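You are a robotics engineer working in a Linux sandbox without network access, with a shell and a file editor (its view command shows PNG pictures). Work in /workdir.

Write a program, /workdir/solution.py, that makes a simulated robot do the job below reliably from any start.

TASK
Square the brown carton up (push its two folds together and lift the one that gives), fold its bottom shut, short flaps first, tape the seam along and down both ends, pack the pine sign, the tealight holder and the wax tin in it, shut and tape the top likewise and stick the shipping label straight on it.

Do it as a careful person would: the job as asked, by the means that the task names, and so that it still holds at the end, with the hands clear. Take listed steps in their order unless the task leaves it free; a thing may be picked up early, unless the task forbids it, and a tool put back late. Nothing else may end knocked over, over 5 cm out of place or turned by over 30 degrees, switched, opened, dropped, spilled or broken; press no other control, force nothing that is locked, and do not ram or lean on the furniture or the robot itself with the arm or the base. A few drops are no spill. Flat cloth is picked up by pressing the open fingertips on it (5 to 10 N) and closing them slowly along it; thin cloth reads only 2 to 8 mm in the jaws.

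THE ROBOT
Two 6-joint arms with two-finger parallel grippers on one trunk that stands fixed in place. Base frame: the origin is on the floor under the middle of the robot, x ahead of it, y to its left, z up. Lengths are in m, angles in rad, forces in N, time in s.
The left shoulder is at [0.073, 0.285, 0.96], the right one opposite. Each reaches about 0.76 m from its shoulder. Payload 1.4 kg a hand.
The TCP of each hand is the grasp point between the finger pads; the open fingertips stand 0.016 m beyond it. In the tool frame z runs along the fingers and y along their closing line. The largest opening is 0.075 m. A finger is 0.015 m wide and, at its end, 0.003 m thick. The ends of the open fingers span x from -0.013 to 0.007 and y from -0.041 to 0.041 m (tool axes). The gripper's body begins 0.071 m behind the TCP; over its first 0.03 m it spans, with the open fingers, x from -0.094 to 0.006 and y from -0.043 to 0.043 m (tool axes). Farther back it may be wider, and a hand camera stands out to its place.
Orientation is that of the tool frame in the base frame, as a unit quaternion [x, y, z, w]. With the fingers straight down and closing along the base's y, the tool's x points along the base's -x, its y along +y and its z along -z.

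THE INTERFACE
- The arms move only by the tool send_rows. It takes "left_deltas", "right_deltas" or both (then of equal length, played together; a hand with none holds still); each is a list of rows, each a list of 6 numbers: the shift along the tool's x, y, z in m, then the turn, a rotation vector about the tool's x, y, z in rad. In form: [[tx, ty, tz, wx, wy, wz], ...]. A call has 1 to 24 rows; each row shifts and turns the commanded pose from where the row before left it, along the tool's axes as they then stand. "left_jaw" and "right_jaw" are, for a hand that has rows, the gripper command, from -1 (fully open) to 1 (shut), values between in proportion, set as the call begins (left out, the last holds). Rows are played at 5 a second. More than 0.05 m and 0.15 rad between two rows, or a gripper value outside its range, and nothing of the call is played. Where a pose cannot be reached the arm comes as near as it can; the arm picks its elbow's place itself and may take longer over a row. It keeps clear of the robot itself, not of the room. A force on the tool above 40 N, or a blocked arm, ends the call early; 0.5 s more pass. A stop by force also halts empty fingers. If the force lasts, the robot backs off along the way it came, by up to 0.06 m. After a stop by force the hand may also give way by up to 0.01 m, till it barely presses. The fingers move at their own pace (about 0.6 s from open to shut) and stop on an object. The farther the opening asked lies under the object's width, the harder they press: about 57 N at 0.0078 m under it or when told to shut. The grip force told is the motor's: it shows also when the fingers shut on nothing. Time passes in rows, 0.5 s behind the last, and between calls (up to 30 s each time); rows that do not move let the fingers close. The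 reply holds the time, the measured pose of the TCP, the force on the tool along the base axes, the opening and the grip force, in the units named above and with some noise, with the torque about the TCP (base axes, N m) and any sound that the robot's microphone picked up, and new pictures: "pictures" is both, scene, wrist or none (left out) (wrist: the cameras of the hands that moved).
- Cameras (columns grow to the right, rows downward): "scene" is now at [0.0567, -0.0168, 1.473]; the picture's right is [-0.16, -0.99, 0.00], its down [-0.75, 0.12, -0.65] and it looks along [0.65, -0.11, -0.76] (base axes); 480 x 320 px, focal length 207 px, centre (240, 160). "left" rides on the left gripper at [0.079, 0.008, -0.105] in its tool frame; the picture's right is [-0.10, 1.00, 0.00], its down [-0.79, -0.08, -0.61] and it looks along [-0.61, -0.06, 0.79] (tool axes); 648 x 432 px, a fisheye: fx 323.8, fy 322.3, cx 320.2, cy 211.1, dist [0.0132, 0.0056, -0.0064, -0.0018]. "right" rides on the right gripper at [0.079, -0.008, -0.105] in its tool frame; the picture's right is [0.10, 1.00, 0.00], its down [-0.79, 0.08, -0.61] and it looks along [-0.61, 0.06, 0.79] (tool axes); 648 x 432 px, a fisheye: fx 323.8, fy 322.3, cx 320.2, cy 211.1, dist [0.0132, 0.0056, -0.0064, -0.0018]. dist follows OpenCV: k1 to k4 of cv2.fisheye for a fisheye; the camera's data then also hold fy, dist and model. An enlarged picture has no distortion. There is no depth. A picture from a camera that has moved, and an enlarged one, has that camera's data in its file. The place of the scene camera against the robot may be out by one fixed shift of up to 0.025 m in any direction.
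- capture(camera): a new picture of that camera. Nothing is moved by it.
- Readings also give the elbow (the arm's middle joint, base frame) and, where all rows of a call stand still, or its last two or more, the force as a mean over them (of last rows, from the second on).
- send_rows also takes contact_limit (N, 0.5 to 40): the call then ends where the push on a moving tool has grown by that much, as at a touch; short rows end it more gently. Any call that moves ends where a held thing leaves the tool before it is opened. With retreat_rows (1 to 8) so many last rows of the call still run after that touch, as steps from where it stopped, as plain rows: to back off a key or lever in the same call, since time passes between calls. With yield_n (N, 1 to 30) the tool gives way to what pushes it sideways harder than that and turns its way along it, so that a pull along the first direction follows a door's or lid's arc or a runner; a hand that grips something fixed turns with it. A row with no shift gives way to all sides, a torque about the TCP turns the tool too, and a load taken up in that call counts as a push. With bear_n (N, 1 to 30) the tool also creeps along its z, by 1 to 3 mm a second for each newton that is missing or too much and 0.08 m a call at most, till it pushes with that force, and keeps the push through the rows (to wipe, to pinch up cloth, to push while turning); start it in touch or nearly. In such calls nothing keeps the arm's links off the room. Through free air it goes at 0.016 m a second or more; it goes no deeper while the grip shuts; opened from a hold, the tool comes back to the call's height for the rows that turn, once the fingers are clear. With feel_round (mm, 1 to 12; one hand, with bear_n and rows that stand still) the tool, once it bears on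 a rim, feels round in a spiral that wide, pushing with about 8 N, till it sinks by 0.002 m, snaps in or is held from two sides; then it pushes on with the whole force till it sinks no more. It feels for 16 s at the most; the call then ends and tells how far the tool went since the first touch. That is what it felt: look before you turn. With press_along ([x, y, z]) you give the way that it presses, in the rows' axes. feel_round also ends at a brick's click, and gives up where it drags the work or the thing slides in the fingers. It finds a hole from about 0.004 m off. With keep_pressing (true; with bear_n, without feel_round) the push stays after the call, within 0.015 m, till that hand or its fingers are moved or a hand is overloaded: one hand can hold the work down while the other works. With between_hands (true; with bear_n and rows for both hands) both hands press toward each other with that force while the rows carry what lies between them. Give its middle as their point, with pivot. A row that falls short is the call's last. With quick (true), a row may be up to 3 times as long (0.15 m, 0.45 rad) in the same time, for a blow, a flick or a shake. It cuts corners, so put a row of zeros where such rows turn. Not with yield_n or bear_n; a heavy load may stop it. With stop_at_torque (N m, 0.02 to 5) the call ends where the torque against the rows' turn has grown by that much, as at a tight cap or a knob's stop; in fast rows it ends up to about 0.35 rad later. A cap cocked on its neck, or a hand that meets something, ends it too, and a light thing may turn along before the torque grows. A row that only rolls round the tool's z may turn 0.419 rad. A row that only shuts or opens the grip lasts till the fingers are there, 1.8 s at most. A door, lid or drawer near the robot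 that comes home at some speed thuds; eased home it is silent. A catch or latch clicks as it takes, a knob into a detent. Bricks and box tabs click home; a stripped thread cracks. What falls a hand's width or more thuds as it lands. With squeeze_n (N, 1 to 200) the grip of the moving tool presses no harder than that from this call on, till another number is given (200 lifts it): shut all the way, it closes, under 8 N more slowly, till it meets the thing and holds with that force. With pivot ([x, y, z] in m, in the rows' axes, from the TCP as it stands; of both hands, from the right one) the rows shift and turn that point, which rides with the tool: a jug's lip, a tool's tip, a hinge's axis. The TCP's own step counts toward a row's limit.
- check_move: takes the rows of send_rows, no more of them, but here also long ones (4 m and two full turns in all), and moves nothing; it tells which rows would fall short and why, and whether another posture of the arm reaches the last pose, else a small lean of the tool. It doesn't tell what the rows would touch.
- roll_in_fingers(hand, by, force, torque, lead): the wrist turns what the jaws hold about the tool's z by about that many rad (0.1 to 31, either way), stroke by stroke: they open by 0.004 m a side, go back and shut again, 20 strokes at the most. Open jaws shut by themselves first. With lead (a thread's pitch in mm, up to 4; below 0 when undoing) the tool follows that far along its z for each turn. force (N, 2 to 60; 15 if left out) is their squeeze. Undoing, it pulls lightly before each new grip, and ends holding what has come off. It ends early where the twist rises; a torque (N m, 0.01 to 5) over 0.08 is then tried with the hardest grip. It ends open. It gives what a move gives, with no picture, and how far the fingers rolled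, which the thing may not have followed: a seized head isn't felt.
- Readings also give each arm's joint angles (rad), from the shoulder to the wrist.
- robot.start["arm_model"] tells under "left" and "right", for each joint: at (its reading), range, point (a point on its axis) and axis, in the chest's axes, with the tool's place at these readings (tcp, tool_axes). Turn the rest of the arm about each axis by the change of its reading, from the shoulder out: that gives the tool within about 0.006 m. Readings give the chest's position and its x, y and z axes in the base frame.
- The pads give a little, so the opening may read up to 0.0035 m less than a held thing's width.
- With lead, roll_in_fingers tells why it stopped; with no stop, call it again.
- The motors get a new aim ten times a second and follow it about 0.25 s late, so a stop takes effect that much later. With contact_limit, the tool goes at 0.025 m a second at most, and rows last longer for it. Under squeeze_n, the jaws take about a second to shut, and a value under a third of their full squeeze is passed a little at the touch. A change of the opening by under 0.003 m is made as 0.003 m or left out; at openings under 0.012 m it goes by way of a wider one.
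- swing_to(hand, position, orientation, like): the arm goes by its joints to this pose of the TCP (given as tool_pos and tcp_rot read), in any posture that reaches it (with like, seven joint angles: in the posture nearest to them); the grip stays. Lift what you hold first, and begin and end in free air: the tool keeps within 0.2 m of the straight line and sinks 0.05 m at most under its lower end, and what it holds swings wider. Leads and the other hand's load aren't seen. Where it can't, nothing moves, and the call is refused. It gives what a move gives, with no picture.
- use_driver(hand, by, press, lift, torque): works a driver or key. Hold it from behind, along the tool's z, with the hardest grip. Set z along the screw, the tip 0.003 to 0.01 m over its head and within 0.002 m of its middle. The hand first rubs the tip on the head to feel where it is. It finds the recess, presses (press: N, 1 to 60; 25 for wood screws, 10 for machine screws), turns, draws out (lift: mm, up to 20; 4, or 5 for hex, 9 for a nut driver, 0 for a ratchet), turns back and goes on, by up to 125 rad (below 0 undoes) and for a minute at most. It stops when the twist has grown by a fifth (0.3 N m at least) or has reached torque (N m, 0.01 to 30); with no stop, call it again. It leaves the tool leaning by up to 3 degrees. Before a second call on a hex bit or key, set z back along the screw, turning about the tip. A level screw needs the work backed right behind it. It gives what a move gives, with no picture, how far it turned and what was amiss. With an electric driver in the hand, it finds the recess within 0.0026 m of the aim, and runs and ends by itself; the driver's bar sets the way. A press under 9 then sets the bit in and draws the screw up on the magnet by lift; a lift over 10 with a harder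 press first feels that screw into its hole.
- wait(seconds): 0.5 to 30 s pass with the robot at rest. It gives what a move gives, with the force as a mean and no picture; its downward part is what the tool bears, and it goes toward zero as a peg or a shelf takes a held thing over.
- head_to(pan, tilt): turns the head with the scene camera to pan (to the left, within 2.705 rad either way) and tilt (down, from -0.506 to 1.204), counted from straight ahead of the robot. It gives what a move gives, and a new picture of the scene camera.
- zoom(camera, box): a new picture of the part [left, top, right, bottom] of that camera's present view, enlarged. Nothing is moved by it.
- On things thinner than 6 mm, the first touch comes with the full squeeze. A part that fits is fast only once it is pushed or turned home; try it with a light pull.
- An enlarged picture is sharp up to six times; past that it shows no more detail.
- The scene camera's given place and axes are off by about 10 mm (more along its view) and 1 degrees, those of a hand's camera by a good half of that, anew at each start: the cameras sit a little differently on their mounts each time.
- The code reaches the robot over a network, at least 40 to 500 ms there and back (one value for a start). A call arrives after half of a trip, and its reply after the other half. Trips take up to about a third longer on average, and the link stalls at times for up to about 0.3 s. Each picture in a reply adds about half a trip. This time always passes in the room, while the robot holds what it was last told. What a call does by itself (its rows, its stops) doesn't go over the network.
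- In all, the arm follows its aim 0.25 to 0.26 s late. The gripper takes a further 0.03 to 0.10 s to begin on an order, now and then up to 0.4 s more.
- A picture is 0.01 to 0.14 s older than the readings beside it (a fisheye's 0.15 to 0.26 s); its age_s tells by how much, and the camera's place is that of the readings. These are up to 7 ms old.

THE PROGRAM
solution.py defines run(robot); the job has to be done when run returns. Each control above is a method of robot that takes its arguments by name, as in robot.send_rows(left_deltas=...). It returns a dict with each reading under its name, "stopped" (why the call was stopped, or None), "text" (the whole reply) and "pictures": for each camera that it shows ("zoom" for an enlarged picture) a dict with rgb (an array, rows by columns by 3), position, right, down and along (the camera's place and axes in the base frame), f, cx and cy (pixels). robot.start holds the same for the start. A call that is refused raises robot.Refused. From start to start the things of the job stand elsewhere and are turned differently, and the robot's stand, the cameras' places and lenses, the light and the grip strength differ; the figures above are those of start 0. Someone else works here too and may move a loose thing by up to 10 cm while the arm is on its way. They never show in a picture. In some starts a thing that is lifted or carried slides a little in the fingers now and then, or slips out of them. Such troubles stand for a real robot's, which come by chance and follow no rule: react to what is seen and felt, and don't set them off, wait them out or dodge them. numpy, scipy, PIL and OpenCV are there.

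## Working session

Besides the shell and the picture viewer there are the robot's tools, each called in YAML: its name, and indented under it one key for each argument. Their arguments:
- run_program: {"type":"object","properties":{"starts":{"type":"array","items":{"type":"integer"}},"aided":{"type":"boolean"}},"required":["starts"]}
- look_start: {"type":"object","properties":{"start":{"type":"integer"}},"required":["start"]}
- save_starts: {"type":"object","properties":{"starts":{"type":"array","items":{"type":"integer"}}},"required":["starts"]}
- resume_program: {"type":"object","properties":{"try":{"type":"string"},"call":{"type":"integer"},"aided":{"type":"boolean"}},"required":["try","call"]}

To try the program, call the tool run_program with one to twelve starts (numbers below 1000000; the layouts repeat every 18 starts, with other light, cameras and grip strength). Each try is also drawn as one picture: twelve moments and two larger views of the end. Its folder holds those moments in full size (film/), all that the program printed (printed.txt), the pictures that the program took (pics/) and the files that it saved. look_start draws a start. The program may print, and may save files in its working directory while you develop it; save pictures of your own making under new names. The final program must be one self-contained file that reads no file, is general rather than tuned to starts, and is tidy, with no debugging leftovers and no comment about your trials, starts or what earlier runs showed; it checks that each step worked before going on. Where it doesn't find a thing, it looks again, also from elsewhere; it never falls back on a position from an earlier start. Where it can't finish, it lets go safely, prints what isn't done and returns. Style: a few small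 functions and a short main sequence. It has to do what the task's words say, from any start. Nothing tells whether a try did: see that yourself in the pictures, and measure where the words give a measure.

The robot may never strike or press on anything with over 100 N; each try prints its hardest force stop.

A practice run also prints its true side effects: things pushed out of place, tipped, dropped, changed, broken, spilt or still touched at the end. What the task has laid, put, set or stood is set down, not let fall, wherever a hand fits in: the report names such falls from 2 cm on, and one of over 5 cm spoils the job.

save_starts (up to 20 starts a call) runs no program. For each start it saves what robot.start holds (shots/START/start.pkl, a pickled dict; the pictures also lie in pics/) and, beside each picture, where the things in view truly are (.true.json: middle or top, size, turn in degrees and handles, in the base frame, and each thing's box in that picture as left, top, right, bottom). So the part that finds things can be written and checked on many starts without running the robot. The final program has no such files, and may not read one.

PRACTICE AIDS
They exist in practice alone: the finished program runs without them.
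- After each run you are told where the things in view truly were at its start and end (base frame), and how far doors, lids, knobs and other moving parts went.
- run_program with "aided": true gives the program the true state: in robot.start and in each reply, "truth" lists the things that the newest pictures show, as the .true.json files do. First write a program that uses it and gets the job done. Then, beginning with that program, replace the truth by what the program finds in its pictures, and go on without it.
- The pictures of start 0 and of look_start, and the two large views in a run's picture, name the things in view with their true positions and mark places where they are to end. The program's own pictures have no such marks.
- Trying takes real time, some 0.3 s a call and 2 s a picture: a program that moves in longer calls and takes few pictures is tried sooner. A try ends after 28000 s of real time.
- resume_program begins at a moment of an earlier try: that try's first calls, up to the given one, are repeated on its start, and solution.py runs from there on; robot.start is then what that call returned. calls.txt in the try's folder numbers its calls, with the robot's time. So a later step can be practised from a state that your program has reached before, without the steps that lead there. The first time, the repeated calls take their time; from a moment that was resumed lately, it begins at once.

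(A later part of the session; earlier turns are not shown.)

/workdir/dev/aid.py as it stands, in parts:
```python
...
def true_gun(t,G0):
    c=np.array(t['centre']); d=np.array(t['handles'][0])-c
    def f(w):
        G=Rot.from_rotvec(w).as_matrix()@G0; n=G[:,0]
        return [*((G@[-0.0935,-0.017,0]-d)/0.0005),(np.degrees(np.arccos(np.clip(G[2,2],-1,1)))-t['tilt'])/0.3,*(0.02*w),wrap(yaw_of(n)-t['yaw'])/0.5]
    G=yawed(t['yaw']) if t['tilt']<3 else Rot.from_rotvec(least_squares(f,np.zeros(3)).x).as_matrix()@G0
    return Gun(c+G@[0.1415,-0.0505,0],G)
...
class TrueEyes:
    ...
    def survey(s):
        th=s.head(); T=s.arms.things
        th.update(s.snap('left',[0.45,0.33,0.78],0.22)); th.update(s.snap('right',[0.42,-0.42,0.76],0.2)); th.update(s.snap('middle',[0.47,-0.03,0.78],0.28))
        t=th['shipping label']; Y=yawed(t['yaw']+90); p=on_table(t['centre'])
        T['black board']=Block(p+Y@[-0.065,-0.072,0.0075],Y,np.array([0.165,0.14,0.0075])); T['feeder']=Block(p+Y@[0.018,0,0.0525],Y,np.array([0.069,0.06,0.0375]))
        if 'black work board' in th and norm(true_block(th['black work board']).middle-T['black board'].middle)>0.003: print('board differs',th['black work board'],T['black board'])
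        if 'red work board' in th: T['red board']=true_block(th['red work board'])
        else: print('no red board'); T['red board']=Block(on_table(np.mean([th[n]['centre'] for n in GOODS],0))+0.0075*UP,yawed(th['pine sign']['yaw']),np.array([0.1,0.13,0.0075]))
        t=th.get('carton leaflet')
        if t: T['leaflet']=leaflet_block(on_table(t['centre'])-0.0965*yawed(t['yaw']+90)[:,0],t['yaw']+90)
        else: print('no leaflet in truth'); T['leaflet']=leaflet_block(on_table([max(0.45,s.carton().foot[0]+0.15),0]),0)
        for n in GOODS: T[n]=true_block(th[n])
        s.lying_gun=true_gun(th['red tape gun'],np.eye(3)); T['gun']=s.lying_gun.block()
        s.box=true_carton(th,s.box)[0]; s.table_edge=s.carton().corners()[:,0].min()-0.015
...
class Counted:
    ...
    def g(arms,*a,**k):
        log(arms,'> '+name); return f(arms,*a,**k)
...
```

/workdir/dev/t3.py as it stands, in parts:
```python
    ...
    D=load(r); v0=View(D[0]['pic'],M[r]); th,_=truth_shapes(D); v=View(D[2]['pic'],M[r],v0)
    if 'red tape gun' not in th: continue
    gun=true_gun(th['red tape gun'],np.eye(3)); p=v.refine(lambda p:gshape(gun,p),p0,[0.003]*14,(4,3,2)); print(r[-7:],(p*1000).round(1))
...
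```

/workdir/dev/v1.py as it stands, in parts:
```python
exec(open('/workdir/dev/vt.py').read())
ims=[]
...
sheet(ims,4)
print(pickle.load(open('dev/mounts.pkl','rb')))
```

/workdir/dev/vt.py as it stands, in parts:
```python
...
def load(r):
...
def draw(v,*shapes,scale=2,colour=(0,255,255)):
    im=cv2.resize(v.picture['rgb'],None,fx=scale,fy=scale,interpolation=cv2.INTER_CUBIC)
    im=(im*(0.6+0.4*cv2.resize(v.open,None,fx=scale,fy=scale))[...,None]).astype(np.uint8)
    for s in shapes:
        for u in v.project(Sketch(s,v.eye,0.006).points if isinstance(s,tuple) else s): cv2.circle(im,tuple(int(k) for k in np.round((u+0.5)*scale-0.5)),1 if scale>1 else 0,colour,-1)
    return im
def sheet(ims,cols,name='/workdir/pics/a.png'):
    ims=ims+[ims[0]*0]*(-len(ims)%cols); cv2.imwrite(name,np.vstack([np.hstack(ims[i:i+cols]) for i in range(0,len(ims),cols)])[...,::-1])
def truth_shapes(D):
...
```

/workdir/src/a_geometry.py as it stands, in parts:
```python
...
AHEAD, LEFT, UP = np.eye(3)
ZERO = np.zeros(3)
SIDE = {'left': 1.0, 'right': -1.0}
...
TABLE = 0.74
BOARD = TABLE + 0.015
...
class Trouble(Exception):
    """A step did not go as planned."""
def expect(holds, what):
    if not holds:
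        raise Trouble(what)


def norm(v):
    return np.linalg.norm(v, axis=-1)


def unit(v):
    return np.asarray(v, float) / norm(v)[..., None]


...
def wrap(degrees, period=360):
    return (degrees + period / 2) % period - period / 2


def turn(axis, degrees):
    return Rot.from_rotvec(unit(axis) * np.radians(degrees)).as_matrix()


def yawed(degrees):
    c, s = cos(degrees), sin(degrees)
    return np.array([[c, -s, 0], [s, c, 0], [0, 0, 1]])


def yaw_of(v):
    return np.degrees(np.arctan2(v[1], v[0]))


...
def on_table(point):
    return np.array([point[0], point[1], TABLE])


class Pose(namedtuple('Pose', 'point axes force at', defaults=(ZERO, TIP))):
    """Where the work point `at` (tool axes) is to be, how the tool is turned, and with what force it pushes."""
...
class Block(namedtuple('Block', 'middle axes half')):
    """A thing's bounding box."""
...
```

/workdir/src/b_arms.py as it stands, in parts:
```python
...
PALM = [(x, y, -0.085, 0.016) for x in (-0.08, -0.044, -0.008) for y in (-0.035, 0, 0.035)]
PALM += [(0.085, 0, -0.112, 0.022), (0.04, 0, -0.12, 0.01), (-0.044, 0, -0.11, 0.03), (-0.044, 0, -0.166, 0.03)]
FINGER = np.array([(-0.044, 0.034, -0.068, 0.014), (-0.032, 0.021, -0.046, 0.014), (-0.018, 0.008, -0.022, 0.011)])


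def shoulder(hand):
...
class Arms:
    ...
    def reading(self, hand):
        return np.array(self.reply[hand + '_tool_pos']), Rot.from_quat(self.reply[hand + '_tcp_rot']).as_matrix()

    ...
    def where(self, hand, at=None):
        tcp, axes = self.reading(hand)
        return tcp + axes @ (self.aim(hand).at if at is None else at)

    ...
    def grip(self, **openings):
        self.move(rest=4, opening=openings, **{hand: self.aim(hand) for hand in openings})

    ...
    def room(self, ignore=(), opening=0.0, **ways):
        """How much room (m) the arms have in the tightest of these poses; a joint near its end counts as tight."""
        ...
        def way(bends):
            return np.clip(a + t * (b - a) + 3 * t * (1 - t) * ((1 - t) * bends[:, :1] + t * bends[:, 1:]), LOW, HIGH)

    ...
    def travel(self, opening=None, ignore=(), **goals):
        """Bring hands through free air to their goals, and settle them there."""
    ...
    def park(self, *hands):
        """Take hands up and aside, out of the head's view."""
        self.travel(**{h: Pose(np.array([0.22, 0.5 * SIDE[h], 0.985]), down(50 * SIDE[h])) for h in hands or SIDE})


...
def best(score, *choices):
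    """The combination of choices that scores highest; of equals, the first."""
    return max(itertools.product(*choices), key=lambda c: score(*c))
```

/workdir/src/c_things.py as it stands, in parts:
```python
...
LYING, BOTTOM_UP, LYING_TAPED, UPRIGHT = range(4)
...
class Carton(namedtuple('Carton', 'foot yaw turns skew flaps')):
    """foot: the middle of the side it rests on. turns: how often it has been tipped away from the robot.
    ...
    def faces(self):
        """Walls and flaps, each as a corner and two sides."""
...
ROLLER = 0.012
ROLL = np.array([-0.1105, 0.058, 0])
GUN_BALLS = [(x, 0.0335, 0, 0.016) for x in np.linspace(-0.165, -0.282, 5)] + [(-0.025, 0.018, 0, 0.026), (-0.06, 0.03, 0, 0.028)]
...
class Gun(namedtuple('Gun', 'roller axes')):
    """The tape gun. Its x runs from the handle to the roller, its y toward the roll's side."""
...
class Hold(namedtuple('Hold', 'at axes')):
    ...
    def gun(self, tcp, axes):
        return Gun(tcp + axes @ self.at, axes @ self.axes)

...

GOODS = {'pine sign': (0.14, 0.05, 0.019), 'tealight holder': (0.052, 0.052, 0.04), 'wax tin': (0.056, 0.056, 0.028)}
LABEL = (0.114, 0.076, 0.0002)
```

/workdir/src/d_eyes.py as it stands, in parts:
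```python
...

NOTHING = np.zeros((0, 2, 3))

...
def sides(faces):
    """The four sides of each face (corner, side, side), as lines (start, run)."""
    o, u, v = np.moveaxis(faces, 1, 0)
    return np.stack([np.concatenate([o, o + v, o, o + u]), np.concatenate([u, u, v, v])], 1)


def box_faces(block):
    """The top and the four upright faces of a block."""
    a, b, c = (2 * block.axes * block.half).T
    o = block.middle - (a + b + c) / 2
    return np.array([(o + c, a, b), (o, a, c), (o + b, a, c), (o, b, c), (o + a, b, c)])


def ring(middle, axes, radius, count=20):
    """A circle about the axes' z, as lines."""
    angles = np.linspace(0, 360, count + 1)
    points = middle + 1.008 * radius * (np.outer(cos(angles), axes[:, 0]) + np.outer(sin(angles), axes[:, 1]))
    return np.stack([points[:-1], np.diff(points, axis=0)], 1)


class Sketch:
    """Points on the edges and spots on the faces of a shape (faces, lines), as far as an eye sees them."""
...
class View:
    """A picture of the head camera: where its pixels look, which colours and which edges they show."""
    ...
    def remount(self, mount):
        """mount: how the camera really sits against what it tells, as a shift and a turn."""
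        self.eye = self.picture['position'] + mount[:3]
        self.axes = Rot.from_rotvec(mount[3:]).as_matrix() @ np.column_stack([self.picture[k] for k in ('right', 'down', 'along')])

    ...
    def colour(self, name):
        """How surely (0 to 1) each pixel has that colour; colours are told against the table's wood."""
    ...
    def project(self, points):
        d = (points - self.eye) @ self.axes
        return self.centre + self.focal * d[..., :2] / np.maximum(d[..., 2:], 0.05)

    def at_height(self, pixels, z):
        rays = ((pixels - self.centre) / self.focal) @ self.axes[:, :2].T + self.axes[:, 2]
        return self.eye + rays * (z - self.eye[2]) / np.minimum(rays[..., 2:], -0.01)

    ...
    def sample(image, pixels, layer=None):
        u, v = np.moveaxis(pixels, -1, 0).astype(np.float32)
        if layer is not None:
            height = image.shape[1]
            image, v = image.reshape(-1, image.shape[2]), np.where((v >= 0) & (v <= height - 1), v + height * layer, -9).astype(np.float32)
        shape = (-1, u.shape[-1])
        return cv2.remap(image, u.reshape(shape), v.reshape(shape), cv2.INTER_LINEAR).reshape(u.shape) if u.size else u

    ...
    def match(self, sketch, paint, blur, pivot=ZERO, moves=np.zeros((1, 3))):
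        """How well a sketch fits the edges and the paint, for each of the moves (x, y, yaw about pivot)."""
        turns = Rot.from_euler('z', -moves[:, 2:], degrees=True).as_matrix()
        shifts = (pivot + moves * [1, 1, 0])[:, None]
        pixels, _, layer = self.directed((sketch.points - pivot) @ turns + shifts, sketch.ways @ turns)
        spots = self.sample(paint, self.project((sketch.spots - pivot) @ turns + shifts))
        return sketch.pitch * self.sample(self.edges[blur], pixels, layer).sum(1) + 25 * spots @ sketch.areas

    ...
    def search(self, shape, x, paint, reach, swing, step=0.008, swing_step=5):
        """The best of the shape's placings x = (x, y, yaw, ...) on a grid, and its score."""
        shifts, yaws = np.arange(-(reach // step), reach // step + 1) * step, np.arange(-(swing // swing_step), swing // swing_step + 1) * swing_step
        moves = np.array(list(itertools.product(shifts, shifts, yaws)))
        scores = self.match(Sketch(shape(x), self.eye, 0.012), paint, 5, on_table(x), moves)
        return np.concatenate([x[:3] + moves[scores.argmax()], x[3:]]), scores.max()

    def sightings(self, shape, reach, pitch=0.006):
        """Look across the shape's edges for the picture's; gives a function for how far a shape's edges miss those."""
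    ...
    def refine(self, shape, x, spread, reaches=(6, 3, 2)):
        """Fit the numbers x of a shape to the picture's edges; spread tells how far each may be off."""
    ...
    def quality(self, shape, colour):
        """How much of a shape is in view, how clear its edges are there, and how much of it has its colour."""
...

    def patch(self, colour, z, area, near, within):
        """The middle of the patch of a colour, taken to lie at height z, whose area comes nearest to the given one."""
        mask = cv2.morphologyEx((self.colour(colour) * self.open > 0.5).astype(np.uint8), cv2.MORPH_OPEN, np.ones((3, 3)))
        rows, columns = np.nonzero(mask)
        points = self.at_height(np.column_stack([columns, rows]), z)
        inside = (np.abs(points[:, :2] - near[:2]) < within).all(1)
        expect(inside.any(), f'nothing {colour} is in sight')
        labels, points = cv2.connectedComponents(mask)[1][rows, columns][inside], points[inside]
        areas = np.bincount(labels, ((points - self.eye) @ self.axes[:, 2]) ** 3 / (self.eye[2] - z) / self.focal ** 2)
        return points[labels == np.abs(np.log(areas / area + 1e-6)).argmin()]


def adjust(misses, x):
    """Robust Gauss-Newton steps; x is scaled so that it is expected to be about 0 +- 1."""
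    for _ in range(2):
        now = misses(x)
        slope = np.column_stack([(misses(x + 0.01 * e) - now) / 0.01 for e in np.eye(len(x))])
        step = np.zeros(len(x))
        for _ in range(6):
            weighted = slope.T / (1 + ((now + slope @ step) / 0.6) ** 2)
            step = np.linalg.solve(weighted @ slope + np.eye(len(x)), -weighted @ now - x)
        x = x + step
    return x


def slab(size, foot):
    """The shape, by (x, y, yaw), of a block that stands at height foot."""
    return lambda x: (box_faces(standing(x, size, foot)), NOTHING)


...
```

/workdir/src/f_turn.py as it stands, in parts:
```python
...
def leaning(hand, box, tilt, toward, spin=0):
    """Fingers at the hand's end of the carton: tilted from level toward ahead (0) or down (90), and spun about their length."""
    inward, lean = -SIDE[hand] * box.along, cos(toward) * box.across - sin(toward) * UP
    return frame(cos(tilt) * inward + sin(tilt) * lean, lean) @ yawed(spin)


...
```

View /workdir/pics/a.png

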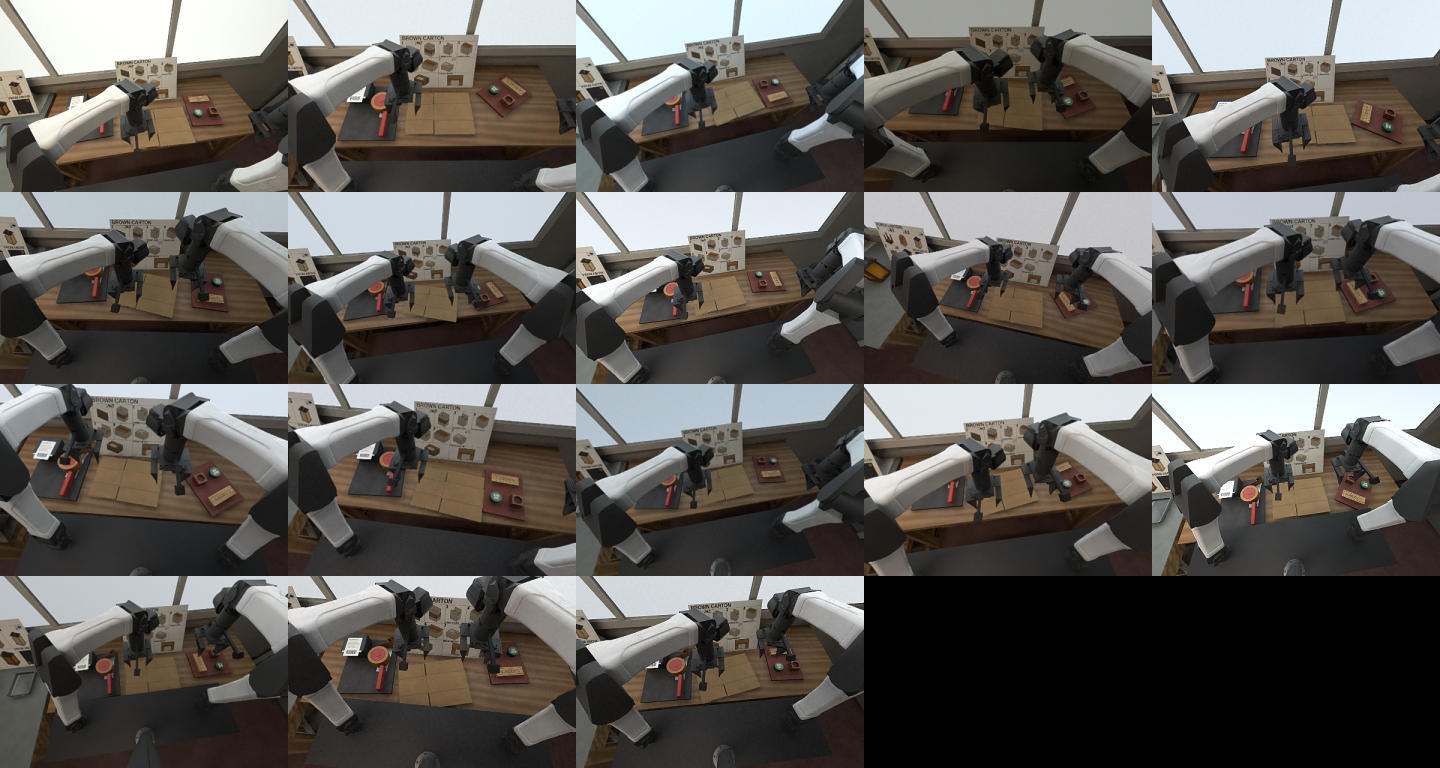

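```bash
cd /workdir && python3 - <<'EOF'
s=open('src/c_things.py').read()
s=s.replace("ROLL = np.array([-0.1105, 0.058, 0])","ROLL = np.array([-0.109, 0.059, 0])")
open('src/c_things.py','w').write(s)
s=open('src/d_eyes.py').read()
i=s.index("def slab(size, foot):")
open('src/d_eyes.py','w').write(s[:i].rstrip()+"\n\n\n")
EOF
cat > src/d_find.py <<'EOF'
# ---------------------------------------------------------------- finding the things

BLACK_BOARD, RED_BOARD = (0.33, 0.28, 0.015), (0.2, 0.26, 0.015)
LABEL_HEIGHT = BOARD + 0.075
PLATE_EDGE = np.array([0.156, -0.25, 0.893])
COLOURS = {'pine sign': 'wood', 'tealight holder': 'walnut', 'wax tin': 'green'}
MOUNT_SPREAD = np.array([0.01, 0.01, 0.01, 0.01, 0.01, 0.01])


def standing(x, size, foot):
    return Block(np.array([x[0], x[1], foot + size[2] / 2]), yawed(x[2]), np.array(size) / 2)


def slab(size, foot):
    """The shape, by (x, y, yaw), of a block that stands at height foot."""
    return lambda x: (box_faces(standing(x, size, foot)), NOTHING)


def square(middle, axes, side):
    return np.array([(middle - axes @ [side / 2, side / 2, 0], side * axes[:, 0], side * axes[:, 1])])


def good_shape(name, foot):
    def shape(x):
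        block = standing(x, GOODS[name], foot)
        top = block.middle + block.half[2] * UP
        if name == 'wax tin':
            return square(top, block.axes, 0.032), ring(top, block.axes, 0.028)
        return box_faces(block), ring(top, block.axes, 0.0204) if name == 'tealight holder' else NOTHING
    return shape


def gun_shape(gun):
    def top(point, z):
        return gun.roller + gun.axes @ (point + z * UP)

    handle = box_faces(Block(top(np.array([-0.231, 0.033, 0]), 0), gun.axes, np.array([0.064, 0.01, 0.018])))
    rings = [ring(top(point, z), gun.axes, radius)
             for point, z, radius in ((ROLL, 0.026, 0.053), (ROLL, 0.026, 0.0375), (ROLL, 0.029, 0.0145), (ZERO, 0.0275, ROLLER))]
    return np.vstack([handle, square(top(ROLL, 0.026), gun.axes, 0.04)]), np.vstack(rings)


def lying_gun(x):
    """The gun on its board, by (x, y, yaw) of its roll."""
    return Gun(np.array([x[0], x[1], BOARD + 0.029]) - yawed(x[2]) @ ROLL, yawed(x[2]))


def leaflet(x):
    axes = yawed(x[2]) @ turn(LEFT, 15)
    return Block(on_table(x) + axes @ [0.003, 0, 0.137], axes, np.array([0.003, 0.21, 0.137]))


def leaflet_shape(x):
    return box_faces(leaflet(x))[3:4], NOTHING


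def plate_shape(x):
    return np.array([(PLATE_EDGE + x[0] * AHEAD, 0.35 * LEFT, -0.02 * AHEAD)]), NOTHING


def carton_of(box, x):
    return box._replace(foot=on_table(x), yaw=x[2], skew=x[3], flaps=tuple(x[4:]))


def carton_shape(box):
    """The carton's shape by (x, y, yaw, skew, four flaps)."""
    return lambda x: (carton_of(box, x).faces(), NOTHING)


def carton_numbers(box):
    return np.array([*box.foot[:2], box.yaw, box.skew, *box.flaps])


def fit(view, shape, colour, guess, reach, swing):
    """(x, y, yaw) of a thing of a known shape and colour."""
    paint = view.paint(colour)
    x = view.search(shape, np.array(guess, float), paint, reach, swing, max(0.008, reach / 10), max(5, swing / 15))[0]
    x = view.search(shape, x, paint, max(0.006, reach / 10), min(swing, 8), 0.003, 2)[0]
    return view.refine(shape, x, [0.01, 0.01, 3])


def fit_carton(view, box, reach=0.024, swing=10):
    """The carton near a guess, and the score of that fit."""
    shape, paint = carton_shape(box), view.paint('card')

    def varied(x, index, values):
        return [np.concatenate([x[:index], [value], x[index + 1:]]) for value in values]

    x, score = view.search(shape, carton_numbers(box), paint, reach, swing, max(0.008, reach / 8))
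    if box.turns == LYING:
        tries = varied(x, 3, [skew for skew in (2, 8, 15, 24, 34, 45, 56, 66, 75, 83, 90, 98) if reach > 0.05 or abs(skew - box.skew) < 30])
        x, score = max((view.search(shape, t, paint, 0.016, 0) for t in tries), key=lambda found: found[1])
    elif box.turns != LYING_TAPED:
        for index in range(4, 8):
            tries = varied(x, index, (-12, 0, 12, 25, 40, 55, 70, 80, 90, 100, 112))
            x = max(tries, key=lambda t: view.match(Sketch(shape(t), view.eye, 0.012), paint, 5)[0])
    x, score = view.search(shape, x, paint, 0.008, 4, 0.004, 2)
    loose = [box.turns in (LYING, BOTTOM_UP)] + [box.turns in (BOTTOM_UP, UPRIGHT)] * 4
    return carton_of(box, view.refine(shape, x, [0.01, 0.01, 3, *np.where(loose, 4, 1e-3)])), score


def fit_held_gun(view, gun, grip):
    """The gun near a guess, which is off mainly by a turn about the grip."""
    def turned(x):
        spin = Rot.from_rotvec(x[3:]).as_matrix()
        return Gun(grip + x[:3] + spin @ (gun.roller - grip), spin @ gun.axes)

    def shape(x):
        return gun_shape(turned(x))

    paint, swings = view.paint('red'), np.arange(-0.2, 0.21, 0.05)
    tries = [np.concatenate([ZERO, gun.axes @ [0, a, b]]) for a in swings for b in swings[2:-2]]
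    x = max(tries, key=lambda x: view.match(Sketch(shape(x), view.eye), paint, 5)[0])
    return turned(view.refine(shape, x, [0.003, 0.003, 0.003, 0.05, 0.05, 0.05]))


def fingertip(view, tip, way):
    """Where the shut fingers end in a picture: at the last grey along their way."""
    pixel, ahead = view.project(tip), unit(view.project(tip + 0.01 * way) - view.project(tip))
    scale = view.focal / norm(tip - view.eye)
    grey = np.argwhere(cv2.morphologyEx((view.colour('grey') > 0.5).astype(np.uint8), cv2.MORPH_OPEN, np.ones((3, 3))))[:, ::-1]
    grey = grey[norm(grey - pixel) < 0.04 * scale]
    if len(grey) < 30:
        return None
    reach = (grey - pixel) @ ahead
    return grey[reach > reach.max() - 0.002 * scale].mean(0) if reach.max() < 0.032 * scale else None


def calibrate(sights, mount):
    """The camera's mount that fits best to things of known size and height; a sight is (view, shape, x, spread)."""
    cuts = np.cumsum([6] + [len(sight[2]) for sight in sights])
    numbers = np.concatenate([mount / MOUNT_SPREAD, np.zeros(cuts[-1] - 6)])

    def shapes(numbers):
        for (view, shape, x, spread), a, b in zip(sights, cuts, cuts[1:]):
            view.remount(numbers[:6] * MOUNT_SPREAD)
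            yield view, shape(x + numbers[a:b] * spread)

    for reach in (5, 3, 2):
        misses = [view.sightings(shape, reach, 0.01) for view, shape in shapes(numbers)]
        numbers = adjust(lambda numbers: np.concatenate([miss(shape) for miss, (_, shape) in zip(misses, shapes(numbers))]), numbers)
    return numbers[:6] * MOUNT_SPREAD


EOF
cat > dev/v2.py <<'EOF'
exec(open('/workdir/dev/vt.py').read())
M=pickle.load(open('dev/mounts.pkl','rb')); ims=[]
for r,m in M.items():
    D=load(r); th,_=truth_shapes(D); t0=time.process_time()
    whole=View(D[0]['pic'],m); V={d['tag']:View(d['pic'],m,whole) for d in D[1:4]}
    pts=whole.patch('red',BOARD+0.05,0.006,np.array([0.45,0.3]),0.3)
    x=fit(V['gun'],lambda x:gun_shape(lying_gun(x)),'red',[*pts.mean(0)[:2],0],0.1,180); g=lying_gun(x); t1=time.process_time()
    out=[r[-7:],'gun q',np.round(V['gun'].quality(gun_shape(g),'red'),2)]
    if 'red tape gun' in th: tg=true_gun(th['red tape gun'],np.eye(3)); out+=[np.round(1000*(g.roller-tg.roller),1),round(x[2]-th['red tape gun']['yaw'],1)]
    b=whole.patch('maroon',BOARD,0.04,np.array([0.45,-0.42]),0.3).mean(0); S=[]
    for n in GOODS:
        sh=good_shape(n,BOARD); x=fit(V['goods'],sh,COLOURS[n],[*b[:2],0],0.11,{'pine sign':90,'tealight holder':45,'wax tin':0}[n]); S.append(sh(x))
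        out+=['\n   ',n,np.round(1000*(x[:2]-th[n]['centre'][:2]),1),round(wrap(x[2]-th[n]['yaw'],90),1),np.round(V['goods'].quality(sh(x),COLOURS[n]),2)]
    t2=time.process_time()
    x=fit(whole,leaflet_shape,'grey',[0.56,0,0],0.2,10); out+=['\n   leaflet',x.round(3),np.round(whole.quality(leaflet_shape(x),'grey'),2)]
    if 'carton leaflet' in th: t=th['carton leaflet']; out+=[(on_table(t['centre'])-0.0965*yawed(t['yaw']+90)[:,0])[:2],t['yaw']+90]
    print(*out,'times %.2f %.2f %.2f'%(t1-t0,t2-t1,time.process_time()-t2))
    ims+=[draw(V['gun'],gun_shape(g),scale=1),draw(V['goods'],*S,scale=1),draw(whole,leaflet_shape(x),scale=1)]
sheet(ims[:9],3)
EOF
python3 dev/v2.py
```

```text
_start0 gun q [0.97 0.24 0.87] 
    pine sign [ 1.4 -0.5] 0.1 [1.   0.38 0.85] 
    tealight holder [-0.3  0.4] -0.0 [1.   0.33 0.85] 
    wax tin [ 1.9 -1.2] 6.5 [1.   0.29 0.24] 
   leaflet [ 0.748 -0.147 -6.872] [1.   0.07 0.76] times 0.72 0.52 0.11
start11 gun q [1.   0.07 0.75] [-15.1  -4.    0. ] -0.3 
    pine sign [1.  0.7] -0.1 [1.   0.34 0.89] 
    tealight holder [ 1.  -0.5] -0.1 [1.   0.33 0.75] 
    wax tin [ 2.2 -1.9] 6.6 [1.   0.25 0.27] 
   leaflet [ 0.682 -0.037 -0.818] [1.   0.19 0.74] times 0.51 0.54 0.11
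start14 gun q [0.93 0.06 0.  ] [-262.1  197.6    0. ] -182.2 
    pine sign [-0.  -0.2] -0.6 [0.79 0.42 0.94] 
    tealight holder [-0.2  0.2] -0.4 [1.   0.38 0.61] 
    wax tin [ 1.8 -0.1] 35.2 [1.   0.18 0.45] 
   leaflet [ 0.753 -0.124  0.526] [1.   0.03 0.89] times 0.43 0.57 0.10
start17 gun q [0.87 0.07 0.82] [-25.8  -7.4   0. ] -2.1 
    pine sign [-0.4  0. ] 1.2 [1.   0.4  0.88] 
    tealight holder [0.3 0.3] 0.6 [1.   0.29 0.84] 
    wax tin [ 1.1 -0.1] 3.2 [1.   0.25 0.3 ] 
   leaflet [ 0.622 -0.102  1.323] [1.   0.16 0.76] times 0.51 0.47 0.10
_start3 gun q [1.   0.08 0.65] [-22.5  -3.3   0. ] -1.3 
    pine sign [ 0.7 -0.2] -0.2 [1.   0.33 0.89] 
    tealight holder [-0.4 -0.7] 0.2 [1.   0.31 0.75] 
    wax tin [1.4 1.1] -19.5 [1.   0.22 0.3 ] 
   leaflet [ 0.674  0.009 -0.532] [1.   0.21 0.68] times 0.46 0.52 0.10
_start4 gun q [1.   0.09 0.69] 
    pine sign [-0.2  0.3] 0.1 [1.   0.32 0.93] 
    tealight holder [-0.7  0.7] -0.3 [1.   0.34 0.9 ] 
    wax tin [1.  2.2] 34.6 [1.   0.17 0.44] 
   leaflet [ 0.729 -0.136 -2.042] [1.   0.18 0.7 ] times 0.45 0.52 0.11
```

View /workdir/pics/a.png

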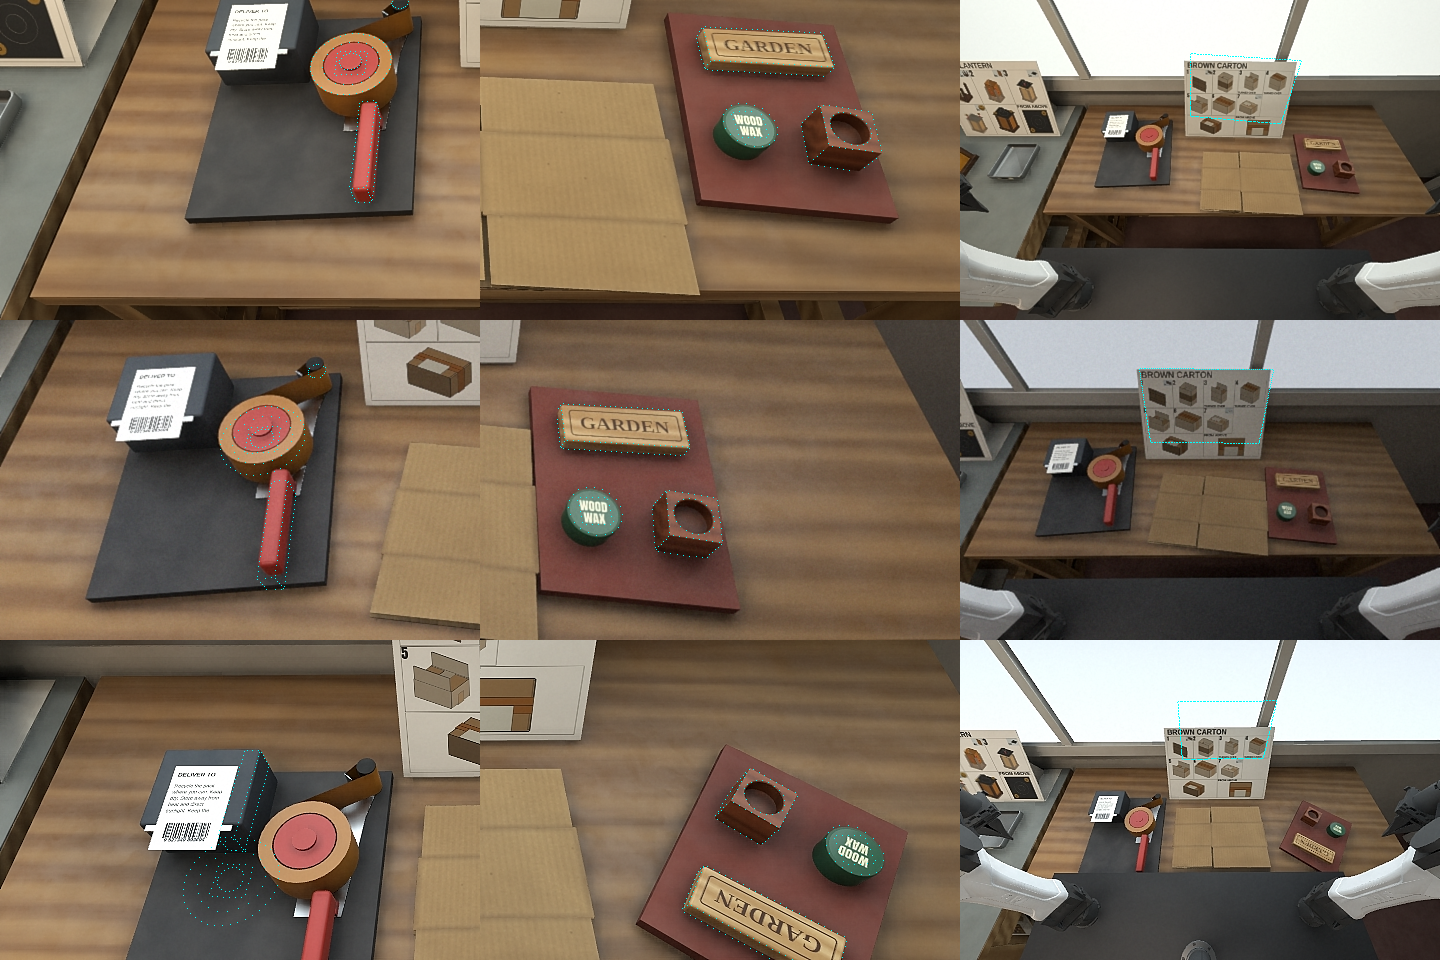

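```bash
cd /workdir && cat > dev/v3.py <<'EOF'
exec(open('/workdir/dev/vt.py').read())
M=pickle.load(open('dev/mounts.pkl','rb'))
for r,px in (('runs/064_start0',[(225,61),(336,62),(225,136),(322,138)]),('runs/064_start11',[(177,49),(311,49),(184,139),(301,139)]),('runs/064_start14',[(204,88),(315,88),(209,158),(306,159)])):
    D=load(r); v=View(D[0]['pic'],M[r])
    def f(x):
        A=yawed(x[2])@turn(LEFT,x[3]); o=on_table(x); P=[o+A@[0,s*x[4]/2,h*x[5]] for h in (1,0) for s in (1,-1)]
        return (v.project(np.array(P))-px).ravel()
    s=least_squares(f,[0.55,0,0,15,0.42,0.28]); print(s.x,s.fun.round(1))
EOF
python3 dev/v3.py
```

```text
[ 0.642 -0.134 -1.687 33.204  0.424  0.301] [-0.5 -0.3 -0.1  0.3  0.6 -0.1  0.1  0.1]
[ 0.601 -0.03  -0.311 34.861  0.432  0.304] [-0.3 -0.3 -0.3  0.3  0.4 -0.1  0.3  0.1]
[ 0.504 -0.084 -0.62  35.987  0.435  0.296] [ 0.3 -0.1  0.2  0.1 -0.4  0.3 -0.2 -0.3]
```

```bash
cd /workdir && python3 - <<'EOF'
import json,glob
for i in range(18):
    for f in glob.glob(f'shots/{i}/pics/*.true.json'):
        T=json.load(open(f)); T=T if isinstance(T,list) else T.get('things',T)
        hit=[t for t in T if 'leaflet' in t['name']]
        if hit: print(i,{k:v for k,v in hit[0].items() if k not in('name','box')}); break
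EOF
```

```text
3 {'centre': [0.689, 0.014, 0.873], 'size': [0.42, 0.193, 0.265], 'yaw': -91.0, 'tilt': 0, 'foot_top_z': [0.74, 1.005]}
9 {'centre': [0.68, -0.112, 0.873], 'size': [0.42, 0.193, 0.265], 'yaw': -88.0, 'tilt': 0, 'foot_top_z': [0.74, 1.005]}
10 {'centre': [0.643, 0.098, 0.873], 'size': [0.42, 0.193, 0.265], 'yaw': -90.0, 'tilt': 0, 'foot_top_z': [0.74, 1.005]}
16 {'centre': [0.578, -0.021, 0.873], 'size': [0.42, 0.193, 0.265], 'yaw': -90.0, 'tilt': 0, 'foot_top_z': [0.74, 1.005]}
17 {'centre': [0.636, -0.088, 0.873], 'size': [0.42, 0.193, 0.265], 'yaw': -88.0, 'tilt': 0, 'foot_top_z': [0.74, 1.005]}
```

```bash
cd /workdir && python3 - <<'EOF'
s=open('src/d_eyes.py').read()
i=s.index("    def patch(self"); j=s.index("def adjust(")
s=s[:i]+'''    def peak(self, colour, z, size, near, within):
        """Where, at height z, a patch of that size shows most of a colour."""
        xs, ys = (near[k] + np.arange(-within[k], within[k], 0.004) for k in (0, 1))
        grid = np.stack(np.broadcast_arrays(xs[:, None], ys, z), -1)
        amount = self.sample(self.colour(colour) * self.open, self.project(grid))
        return grid.reshape(-1, 3)[cv2.GaussianBlur(amount, (0, 0), size / 0.012, borderType=cv2.BORDER_CONSTANT).argmax()]


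'''+s[j:]
open('src/d_eyes.py','w').write(s)
s=open('src/d_find.py').read()
s=s.replace('''    axes = yawed(x[2]) @ turn(LEFT, 15)
    return Block(on_table(x) + axes @ [0.003, 0, 0.137], axes, np.array([0.003, 0.21, 0.137]))''','''    axes = yawed(x[2]) @ turn(LEFT, 35)
    return Block(on_table(x) + 0.017 * UP + axes @ [0.004, 0, 0.1485], axes, np.array([0.004, 0.21, 0.1485]))''')
s=s.replace('''    paint = view.paint(colour)
    x = view.search(shape, np.array(guess, float), paint, reach, swing, max(0.008, reach / 10), max(5, swing / 15))[0]
    x = view.search(shape, x, paint, max(0.006, reach / 10), min(swing, 8), 0.003, 2)[0]
''','''    paint = view.paint(colour)
    x = view.search(shape, np.array(guess, float), paint, reach, swing, max(0.004, reach / 8))[0]
    x = view.search(shape, x, paint, max(0.006, reach / 8), min(swing, 4), 0.003, 2)[0]
''')
open('src/d_find.py','w').write(s)
EOF
cat > dev/v2.py <<'EOF'
exec(open('/workdir/dev/vt.py').read())
M=pickle.load(open('dev/mounts.pkl','rb')); ims=[]
for r,m in M.items():
    D=load(r); th,_=truth_shapes(D); t0=time.process_time()
    whole=View(D[0]['pic'],m); V={d['tag']:View(d['pic'],m,whole) for d in D[1:4]}
    p=V['gun'].peak('red',BOARD+0.055,0.075,[0.45,0.3],(0.3,0.3))
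    x=fit(V['gun'],lambda x:gun_shape(lying_gun(x)),'red',[*p[:2],0],0.009,180); g=lying_gun(x); t1=time.process_time()
    out=[r[-7:],'gun q',np.round(V['gun'].quality(gun_shape(g),'red'),2)]
    if 'red tape gun' in th: tg=true_gun(th['red tape gun'],np.eye(3)); out+=[np.round(1000*(g.roller-tg.roller),1),round(x[2]-th['red tape gun']['yaw'],1)]
    b=whole.peak('maroon',BOARD,0.2,[0.45,-0.4],(0.3,0.35)); 
    c=whole.peak('card',TABLE,0.25,[0.42,0],(0.25,0.4)); k=whole.peak('black',BOARD,0.25,[0.5,0.35],(0.27,0.3))
    out+=['peaks',(b-[*th['red work board']['centre'][:2],BOARD])[:2] if 'red work board' in th else '',c[:2]-_[0][2][:2],k[:2]-_[2][2][:2]]
    p=whole.peak('white',TABLE+0.12,0.3,[0.65,0],(0.15,0.35))
    x=fit(whole,leaflet_shape,'white',[p[0]-0.09,p[1],0],0.09,5); out+=['\n   leaflet',p,x.round(3),np.round(whole.quality(leaflet_shape(x),'white'),2)]
    if 'carton leaflet' in th: t=th['carton leaflet']; out+=[(on_table(t['centre'])-0.0965*yawed(t['yaw']+90)[:,0])[:2],t['yaw']+90]
    print(*out,'times %.2f'%(t1-t0))
    ims+=[draw(whole,leaflet_shape(x),gun_shape(g),scale=1)]
sheet(ims[:9],3)
EOF
python3 dev/v2.py
```

```text
_start0 gun q [0.97 0.24 0.86] peaks [-0.043  0.018] [ 0.003 -0.086] [-0.061  0.034] 
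   leaflet [ 0.712 -0.182  0.86 ] [ 0.628 -0.13  -1.701] [1.   0.48 0.19] times 0.24
start11 gun q [1.   0.23 0.92] [2.6 1.3 0. ] -0.1 peaks [-0.044  0.01 ] [-0.011 -0.096] [-0.062  0.036] 
   leaflet [ 0.668 -0.066  0.86 ] [ 0.589 -0.031  0.121] [1.   0.41 0.37] times 0.18
start14 gun q [0.83 0.22 0.96] [2.1 0.3 0. ] -0.4 peaks [ 0.022 -0.004] [ 0.004 -0.099] [-0.018  0.045] 
   leaflet [ 0.644 -0.146  0.86 ] [ 0.49  -0.08   0.088] [1.   0.42 0.56] times 0.14
start17 gun q [0.93 0.22 0.93] [ 0.7 -1.   0. ] -0.5 peaks [-0.046  0.012] [ 0.021 -0.111] [-0.056  0.04 ] 
   leaflet [ 0.648 -0.15   0.86 ] [ 0.529 -0.092  1.71 ] [1.   0.39 0.53] times 0.16
_start3 gun q [1.   0.26 0.81] [1.2 1.2 0. ] -0.2 peaks [-0.029 -0.003] [-0.007 -0.112] [-0.058  0.043] 
   leaflet [ 0.668 -0.05   0.86 ] [ 0.581  0.014 -0.365] [1.   0.44 0.49] times 0.15
_start4 gun q [1.   0.3  0.92] peaks [-0.019  0.002] [ 0.    -0.109] [-0.051  0.044] 
   leaflet [0.564 0.314 0.86 ] [ 0.553  0.298 -5.794] [1.   0.08 0.06] times 0.14
```

```bash
cd /workdir && python3 - <<'EOF'
s=open('src/d_find.py').read()
s=s.replace('''    return Block(on_table(x) + 0.017 * UP + axes @ [0.004, 0, 0.1485], axes, np.array([0.004, 0.21, 0.1485]))''','''    return Block(on_table(x) + axes @ [0.003, 0, 0.156], axes, np.array([0.003, 0.214, 0.15]))''')
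s=s.replace('''    return box_faces(leaflet(x))[3:4], NOTHING''','''    return NO_FACES, sides(box_faces(leaflet(x))[3:4])''')
s=s.replace('''def plate_shape(x):
    return np.array([(PLATE_EDGE + x[0] * AHEAD, 0.35 * LEFT, -0.02 * AHEAD)]), NOTHING
''','''def plate_shape(x):
    return NO_FACES, np.array([(PLATE_EDGE, 0.35 * LEFT)])
''')
s=s.replace("MOUNT_SPREAD = np.array([0.01, 0.01, 0.01, 0.01, 0.01, 0.01])\n","MOUNT_SPREAD = 0.01\n")
s=s.replace('''def calibrate(sights''','''def plate_offset(view):
    """How far ahead of its place the edge of the robot's own plate seems to lie."""
    offsets = np.arange(-0.05, 0.05, 0.001)
    grid = PLATE_EDGE + offsets[:, None, None] * AHEAD + np.linspace(0, 0.35, 30)[:, None] * LEFT
    return offsets[np.cumsum(view.sample(view.colour('grey'), view.project(grid)).mean(1) - 0.6).argmax()]


def table_edge(view, middle):
    xs = np.arange(0.19, 0.5, 0.004)
    grid = on_table([0, middle[1]]) + xs[:, None, None] * AHEAD + np.linspace(-0.2, 0.2, 30)[:, None] * LEFT
    return xs[np.cumsum(view.sample(view.colour('wood'), view.project(grid)).mean(1) - 0.7).argmin()]


def calibrate(sights''')
open('src/d_find.py','w').write(s)
s=open('src/d_eyes.py').read()
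s=s.replace("NOTHING = np.zeros((0, 2, 3))","NO_FACES, NOTHING = np.zeros((0, 3, 3)), np.zeros((0, 2, 3))")
open('src/d_eyes.py','w').write(s)
EOF
cat > src/d_head.py <<'EOF'
class Eyes:
    """The head camera, and what is known of the things on the table."""

    def __init__(self, robot, arms):
        self.robot, self.arms, self.things = robot, arms, arms.things
        self.mount, self.whole, self.box, self.site, self.table_edge = np.zeros(6), None, None, None, None
        self.lying_gun, self.may_have_turns = None, {LYING}

    def hidden(self, with_load=True):
        return np.vstack([self.arms.body(hand)[:None if with_load else BODY_BALLS] for hand in SIDE])

    def overview(self):
        self.whole = View(self.robot.head_to(pan=0, tilt=1.0)['pictures']['scene'], self.mount, None, self.hidden())
        return self.whole

    def look(self, point, size, with_load=True):
        """An enlarged picture that reaches size up and down from a point."""
        half = min(160, size * self.whole.focal / ((point - self.whole.eye) @ self.whole.axes[:, 2])) * np.array([1.5, 1])
        middle = np.clip(self.whole.project(point), half, [480, 320] - half)
        reply = self.robot.zoom(camera='scene', box=[int(v) for v in (*(middle - half), *(middle + half))])
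        return View(reply['pictures']['zoom'], self.mount, self.whole, self.hidden(with_load))

    def board(self, name, size, colour, near):
        middle = self.whole.peak(colour, BOARD, 0.22, near, (0.28, 0.32))
        view, shape = self.look(middle, 0.24), slab(size, TABLE)
        x = fit(view, shape, colour, [*middle[:2], 0], 0.08, 90)
        expect(view.quality(shape(x), colour)[1] > 0.08, f'the {name} is not found')
        self.things[name] = standing(x, size, TABLE)
        return view, shape, x, np.array([0.02, 0.02, 3])

    def take_stock(self):
        """Find everything anew; gives the sights that the camera can be checked by."""
        self.overview()
        sights = [self.board('black board', BLACK_BOARD, 'black', (0.5, 0.38)), self.board('red board', RED_BOARD, 'maroon', (0.45, -0.4))]
        sights.append(self.find_carton())
        middle = self.box.middle
        self.things['leaflet'] = leaflet(fit(self.whole, leaflet_shape, 'grey', [middle[0] + 0.2, middle[1], 0], 0.13, 5))
        self.table_edge = table_edge(self.whole, middle)
        return sights

    def survey(self):
        """Find the things, and how the camera sits: by the things' sizes, the robot's own plate and its fingertips."""
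        self.mount[0] -= plate_offset(self.overview())
        self.mount = calibrate(self.take_stock() + [(self.whole, plate_shape, ZERO[:0], ZERO[:0])], self.mount)
        self.whole.remount(self.mount)
        self.gun()
        self.mount[:2] += self.fingertip_offset()[:2] * [0.5, 1]
        self.arms.park()
        self.take_stock()

    def fingertip_offset(self):
        middle, offsets = np.array([np.clip(self.box.foot[0] - 0.03, 0.33, 0.44), self.box.middle[1], TABLE + 0.1]), []

        def pose(hand, tilt, toward):
            return Pose(middle + 0.04 * SIDE[hand] * LEFT, leaning(hand, self.box._replace(yaw=0), tilt, toward, 180))

        self.arms.travel(opening=0, **{hand: pose(hand, *best(lambda *style: min(0.03, self.arms.room(**{hand: [pose(hand, *style)]})),
                                                               (25, 33, 41), (45, 60, 75))) for hand in SIDE})
        self.arms.grip(left=0, right=0)
        view = self.look(middle, 0.09)
        for hand in SIDE:
            tip = self.arms.where(hand)
            pixel = fingertip(view, tip, self.arms.reading(hand)[1][:, 2])
            offsets += [] if pixel is None else [tip - view.at_height(pixel, tip[2])]
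        return np.mean(offsets or [ZERO], 0)

    def foresee(self, **changes):
        self.box = self.box._replace(**changes)
        self.things['carton'] = self.box.block()

    def shows_carton(self, view, box):
        shown, edges, colour = view.quality((box.faces(), NOTHING), 'card')
        return shown > 0.25 and edges > 0.08 and colour > 0.25

    def carton(self):
        """The carton, looked for where it should be and then around there."""
        for size, reach, swing in ((0.19, 0.024, 10), (0.28, 0.12, 30)):
            view = self.look(self.box.block().middle, size)
            box = fit_carton(view, self.box, reach, swing)[0]
            if self.shows_carton(view, box):
                self.foresee(**box._asdict())
                self.may_have_turns = {box.turns}
                return box
        raise Trouble('the carton is not where it should be')

    def find_carton(self):
        """Look for the carton all over the table, in each of the ways that it may lie."""
        middle = self.whole.peak('card', TABLE + 0.03, 0.25, (0.42, 0), (0.25, 0.4))
        view, found = self.look(middle, 0.26), []
        for turns in self.may_have_turns:
            for skew in (2, 75) if turns == LYING else (90,):
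                guess = Carton(on_table(middle), 0, turns, skew, self.box.flaps if self.box and self.box.turns == turns else (0,) * 4)
                found.append(fit_carton(view, guess._replace(foot=2 * guess.foot - on_table(guess.middle)), 0.08, 40))
        self.box = max(found, key=lambda f: f[1])[0]
        expect(self.shows_carton(view, self.box), 'the carton is not found')
        self.foresee()
        return view, carton_shape(self.box), carton_numbers(self.box), np.array([0.02, 0.02, 3, 2, 0.001, 0.001, 0.001, 0.001])

    def foresee_gun(self, gun):
        self.lying_gun, self.things['gun'] = gun, gun.block()

    def gun(self):
        board = self.things['black board'].middle
        view = self.look(board, 0.22)
        hub = view.peak('red', BOARD + 0.055, 0.075, board, (0.28, 0.28))
        gun = lying_gun(fit(view, lambda x: gun_shape(lying_gun(x)), 'red', [*hub[:2], 0], 0.009, 180))
        if view.quality(gun_shape(gun), 'red')[1] < 0.14 and self.lying_gun:
            roll = self.lying_gun.roller + self.lying_gun.axes @ ROLL
            gun = lying_gun(fit(view, lambda x: gun_shape(lying_gun(x)), 'red', [*roll[:2], yaw_of(self.lying_gun.axes[:, 0])], 0.02, 10))
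        expect(view.quality(gun_shape(gun), 'red')[1] > 0.12, 'the tape gun is not found')
        self.foresee_gun(gun)
        return gun

    def held_gun(self, guess):
        view = self.look(guess.roller + guess.axes @ [-0.1, 0.03, 0], 0.14, with_load=False)
        gun = fit_held_gun(view, guess, self.arms.where('left', ZERO))
        expect(view.quality(gun_shape(gun), 'red')[1] > 0.1, 'the tape gun is not seen in the hand')
        return gun


EOF
python3 - <<'EOF'
s=open('/workdir/src/b_arms.py').read()
s=s.replace("(-0.018, 0.008, -0.022, 0.011)])\n","(-0.018, 0.008, -0.022, 0.011)])\nBODY_BALLS = 11 + len(PALM) + 2 * len(FINGER)\n")
open('/workdir/src/b_arms.py','w').write(s)
EOF
cat > dev/v2.py <<'EOF'
exec(open('/workdir/dev/vt.py').read())
M=pickle.load(open('dev/mounts.pkl','rb')); ims=[]
for r,m in M.items():
    D=load(r); th,S=truth_shapes(D); t0=time.process_time()
    class R:
        def head_to(s,**k): return dict(pictures=dict(scene=D[0]['pic']))
        def zoom(s,camera,box): 
            u=(box[0]+box[2])/2; return dict(pictures=dict(zoom=D[2 if u<200 else 3 if u>320 else 1]['pic']))
    class A:
        things={}
        def body(s,h): return np.zeros((0,4))
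    e=Eyes(R(),A())
    try:
        po=plate_offset(e.overview()); e.mount[0]-=po; sights=e.take_stock(); t1=time.process_time()
        e.mount=calibrate(sights+[(e.whole,plate_shape,ZERO[:0],ZERO[:0])],e.mount); t2=time.process_time(); e.take_stock(); g=e.gun()
    except Trouble as x: print(r,x); continue
    T=e.things; err=lambda a,b:np.round(1000*(np.array(a)[:2]-np.array(b)[:2]),1)
    print(r[-7:],'po %.3f'%po,'dm',np.round(1000*(e.mount-m)),'box',err(e.box.foot,S[0][2]),round(e.box.yaw-S[0][2][2],1),round(e.box.skew,1),'black',err(T['black board'].middle,S[2][2]),'red',err(T['red board'].middle,S[3][2]) if len(S)>3 else '','edge %.3f'%(e.table_edge-e.box.foot[0]),'t %.1f %.1f'%(t1-t0,t2-t1))
    ims+=[draw(e.whole,*[(box_faces(b),NOTHING) for b in T.values()],plate_shape(0),np.array([[e.table_edge,y,TABLE] for y in np.arange(-.3,.3,.02)]),scale=1)]
sheet(ims[:9],3)
EOF
python3 dev/v2.py
```

```text
_start0 po -0.016 dm [  0. -11.   7.  -1.   4.  -3.] box [ -5.1 -12.1] -0.3 5.5 black [  1.  -11.2] red [  0.  -16.8] edge -0.132 t 1.9 0.1
start11 po 0.001 dm [ 0. 12. -1.  4.  1.  2.] box [-2.4 15.9] 0.1 2.4 black [-0.6 15.8] red [-0.8 16.8] edge -0.152 t 1.7 0.1
start14 po 0.013 dm [ 2.  5.  1. -2.  3.  1.] box [-0.1  3.2] 0.0 2.5 black [52.4 25.7] red [0.8 2.5] edge -0.136 t 1.8 0.1
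start17 po 0.002 dm [ -9. -16.   0.  -0. -15.   7.] box [  0.3 -13.7] 0.3 6.2 black [  5.  -12.7] red [ 11.  -17.4] edge -0.139 t 1.6 0.1
_start3 po -0.010 dm [-2. -4.  1. -2. -3. -3.] box [-0.3 -5.6] 0.2 3.7 black [ 2.3 -5.6] red [ 0.2 -8. ] edge -0.146 t 1.6 0.1
_start4 po -0.005 dm [ 3. -4.  3.  1.  5. -3.] box [ 0.1 -5.3] -0.1 1.5 black [ 1.3 -4.7] red [-1.8 -5.2] edge -0.204 t 1.7 0.1
```

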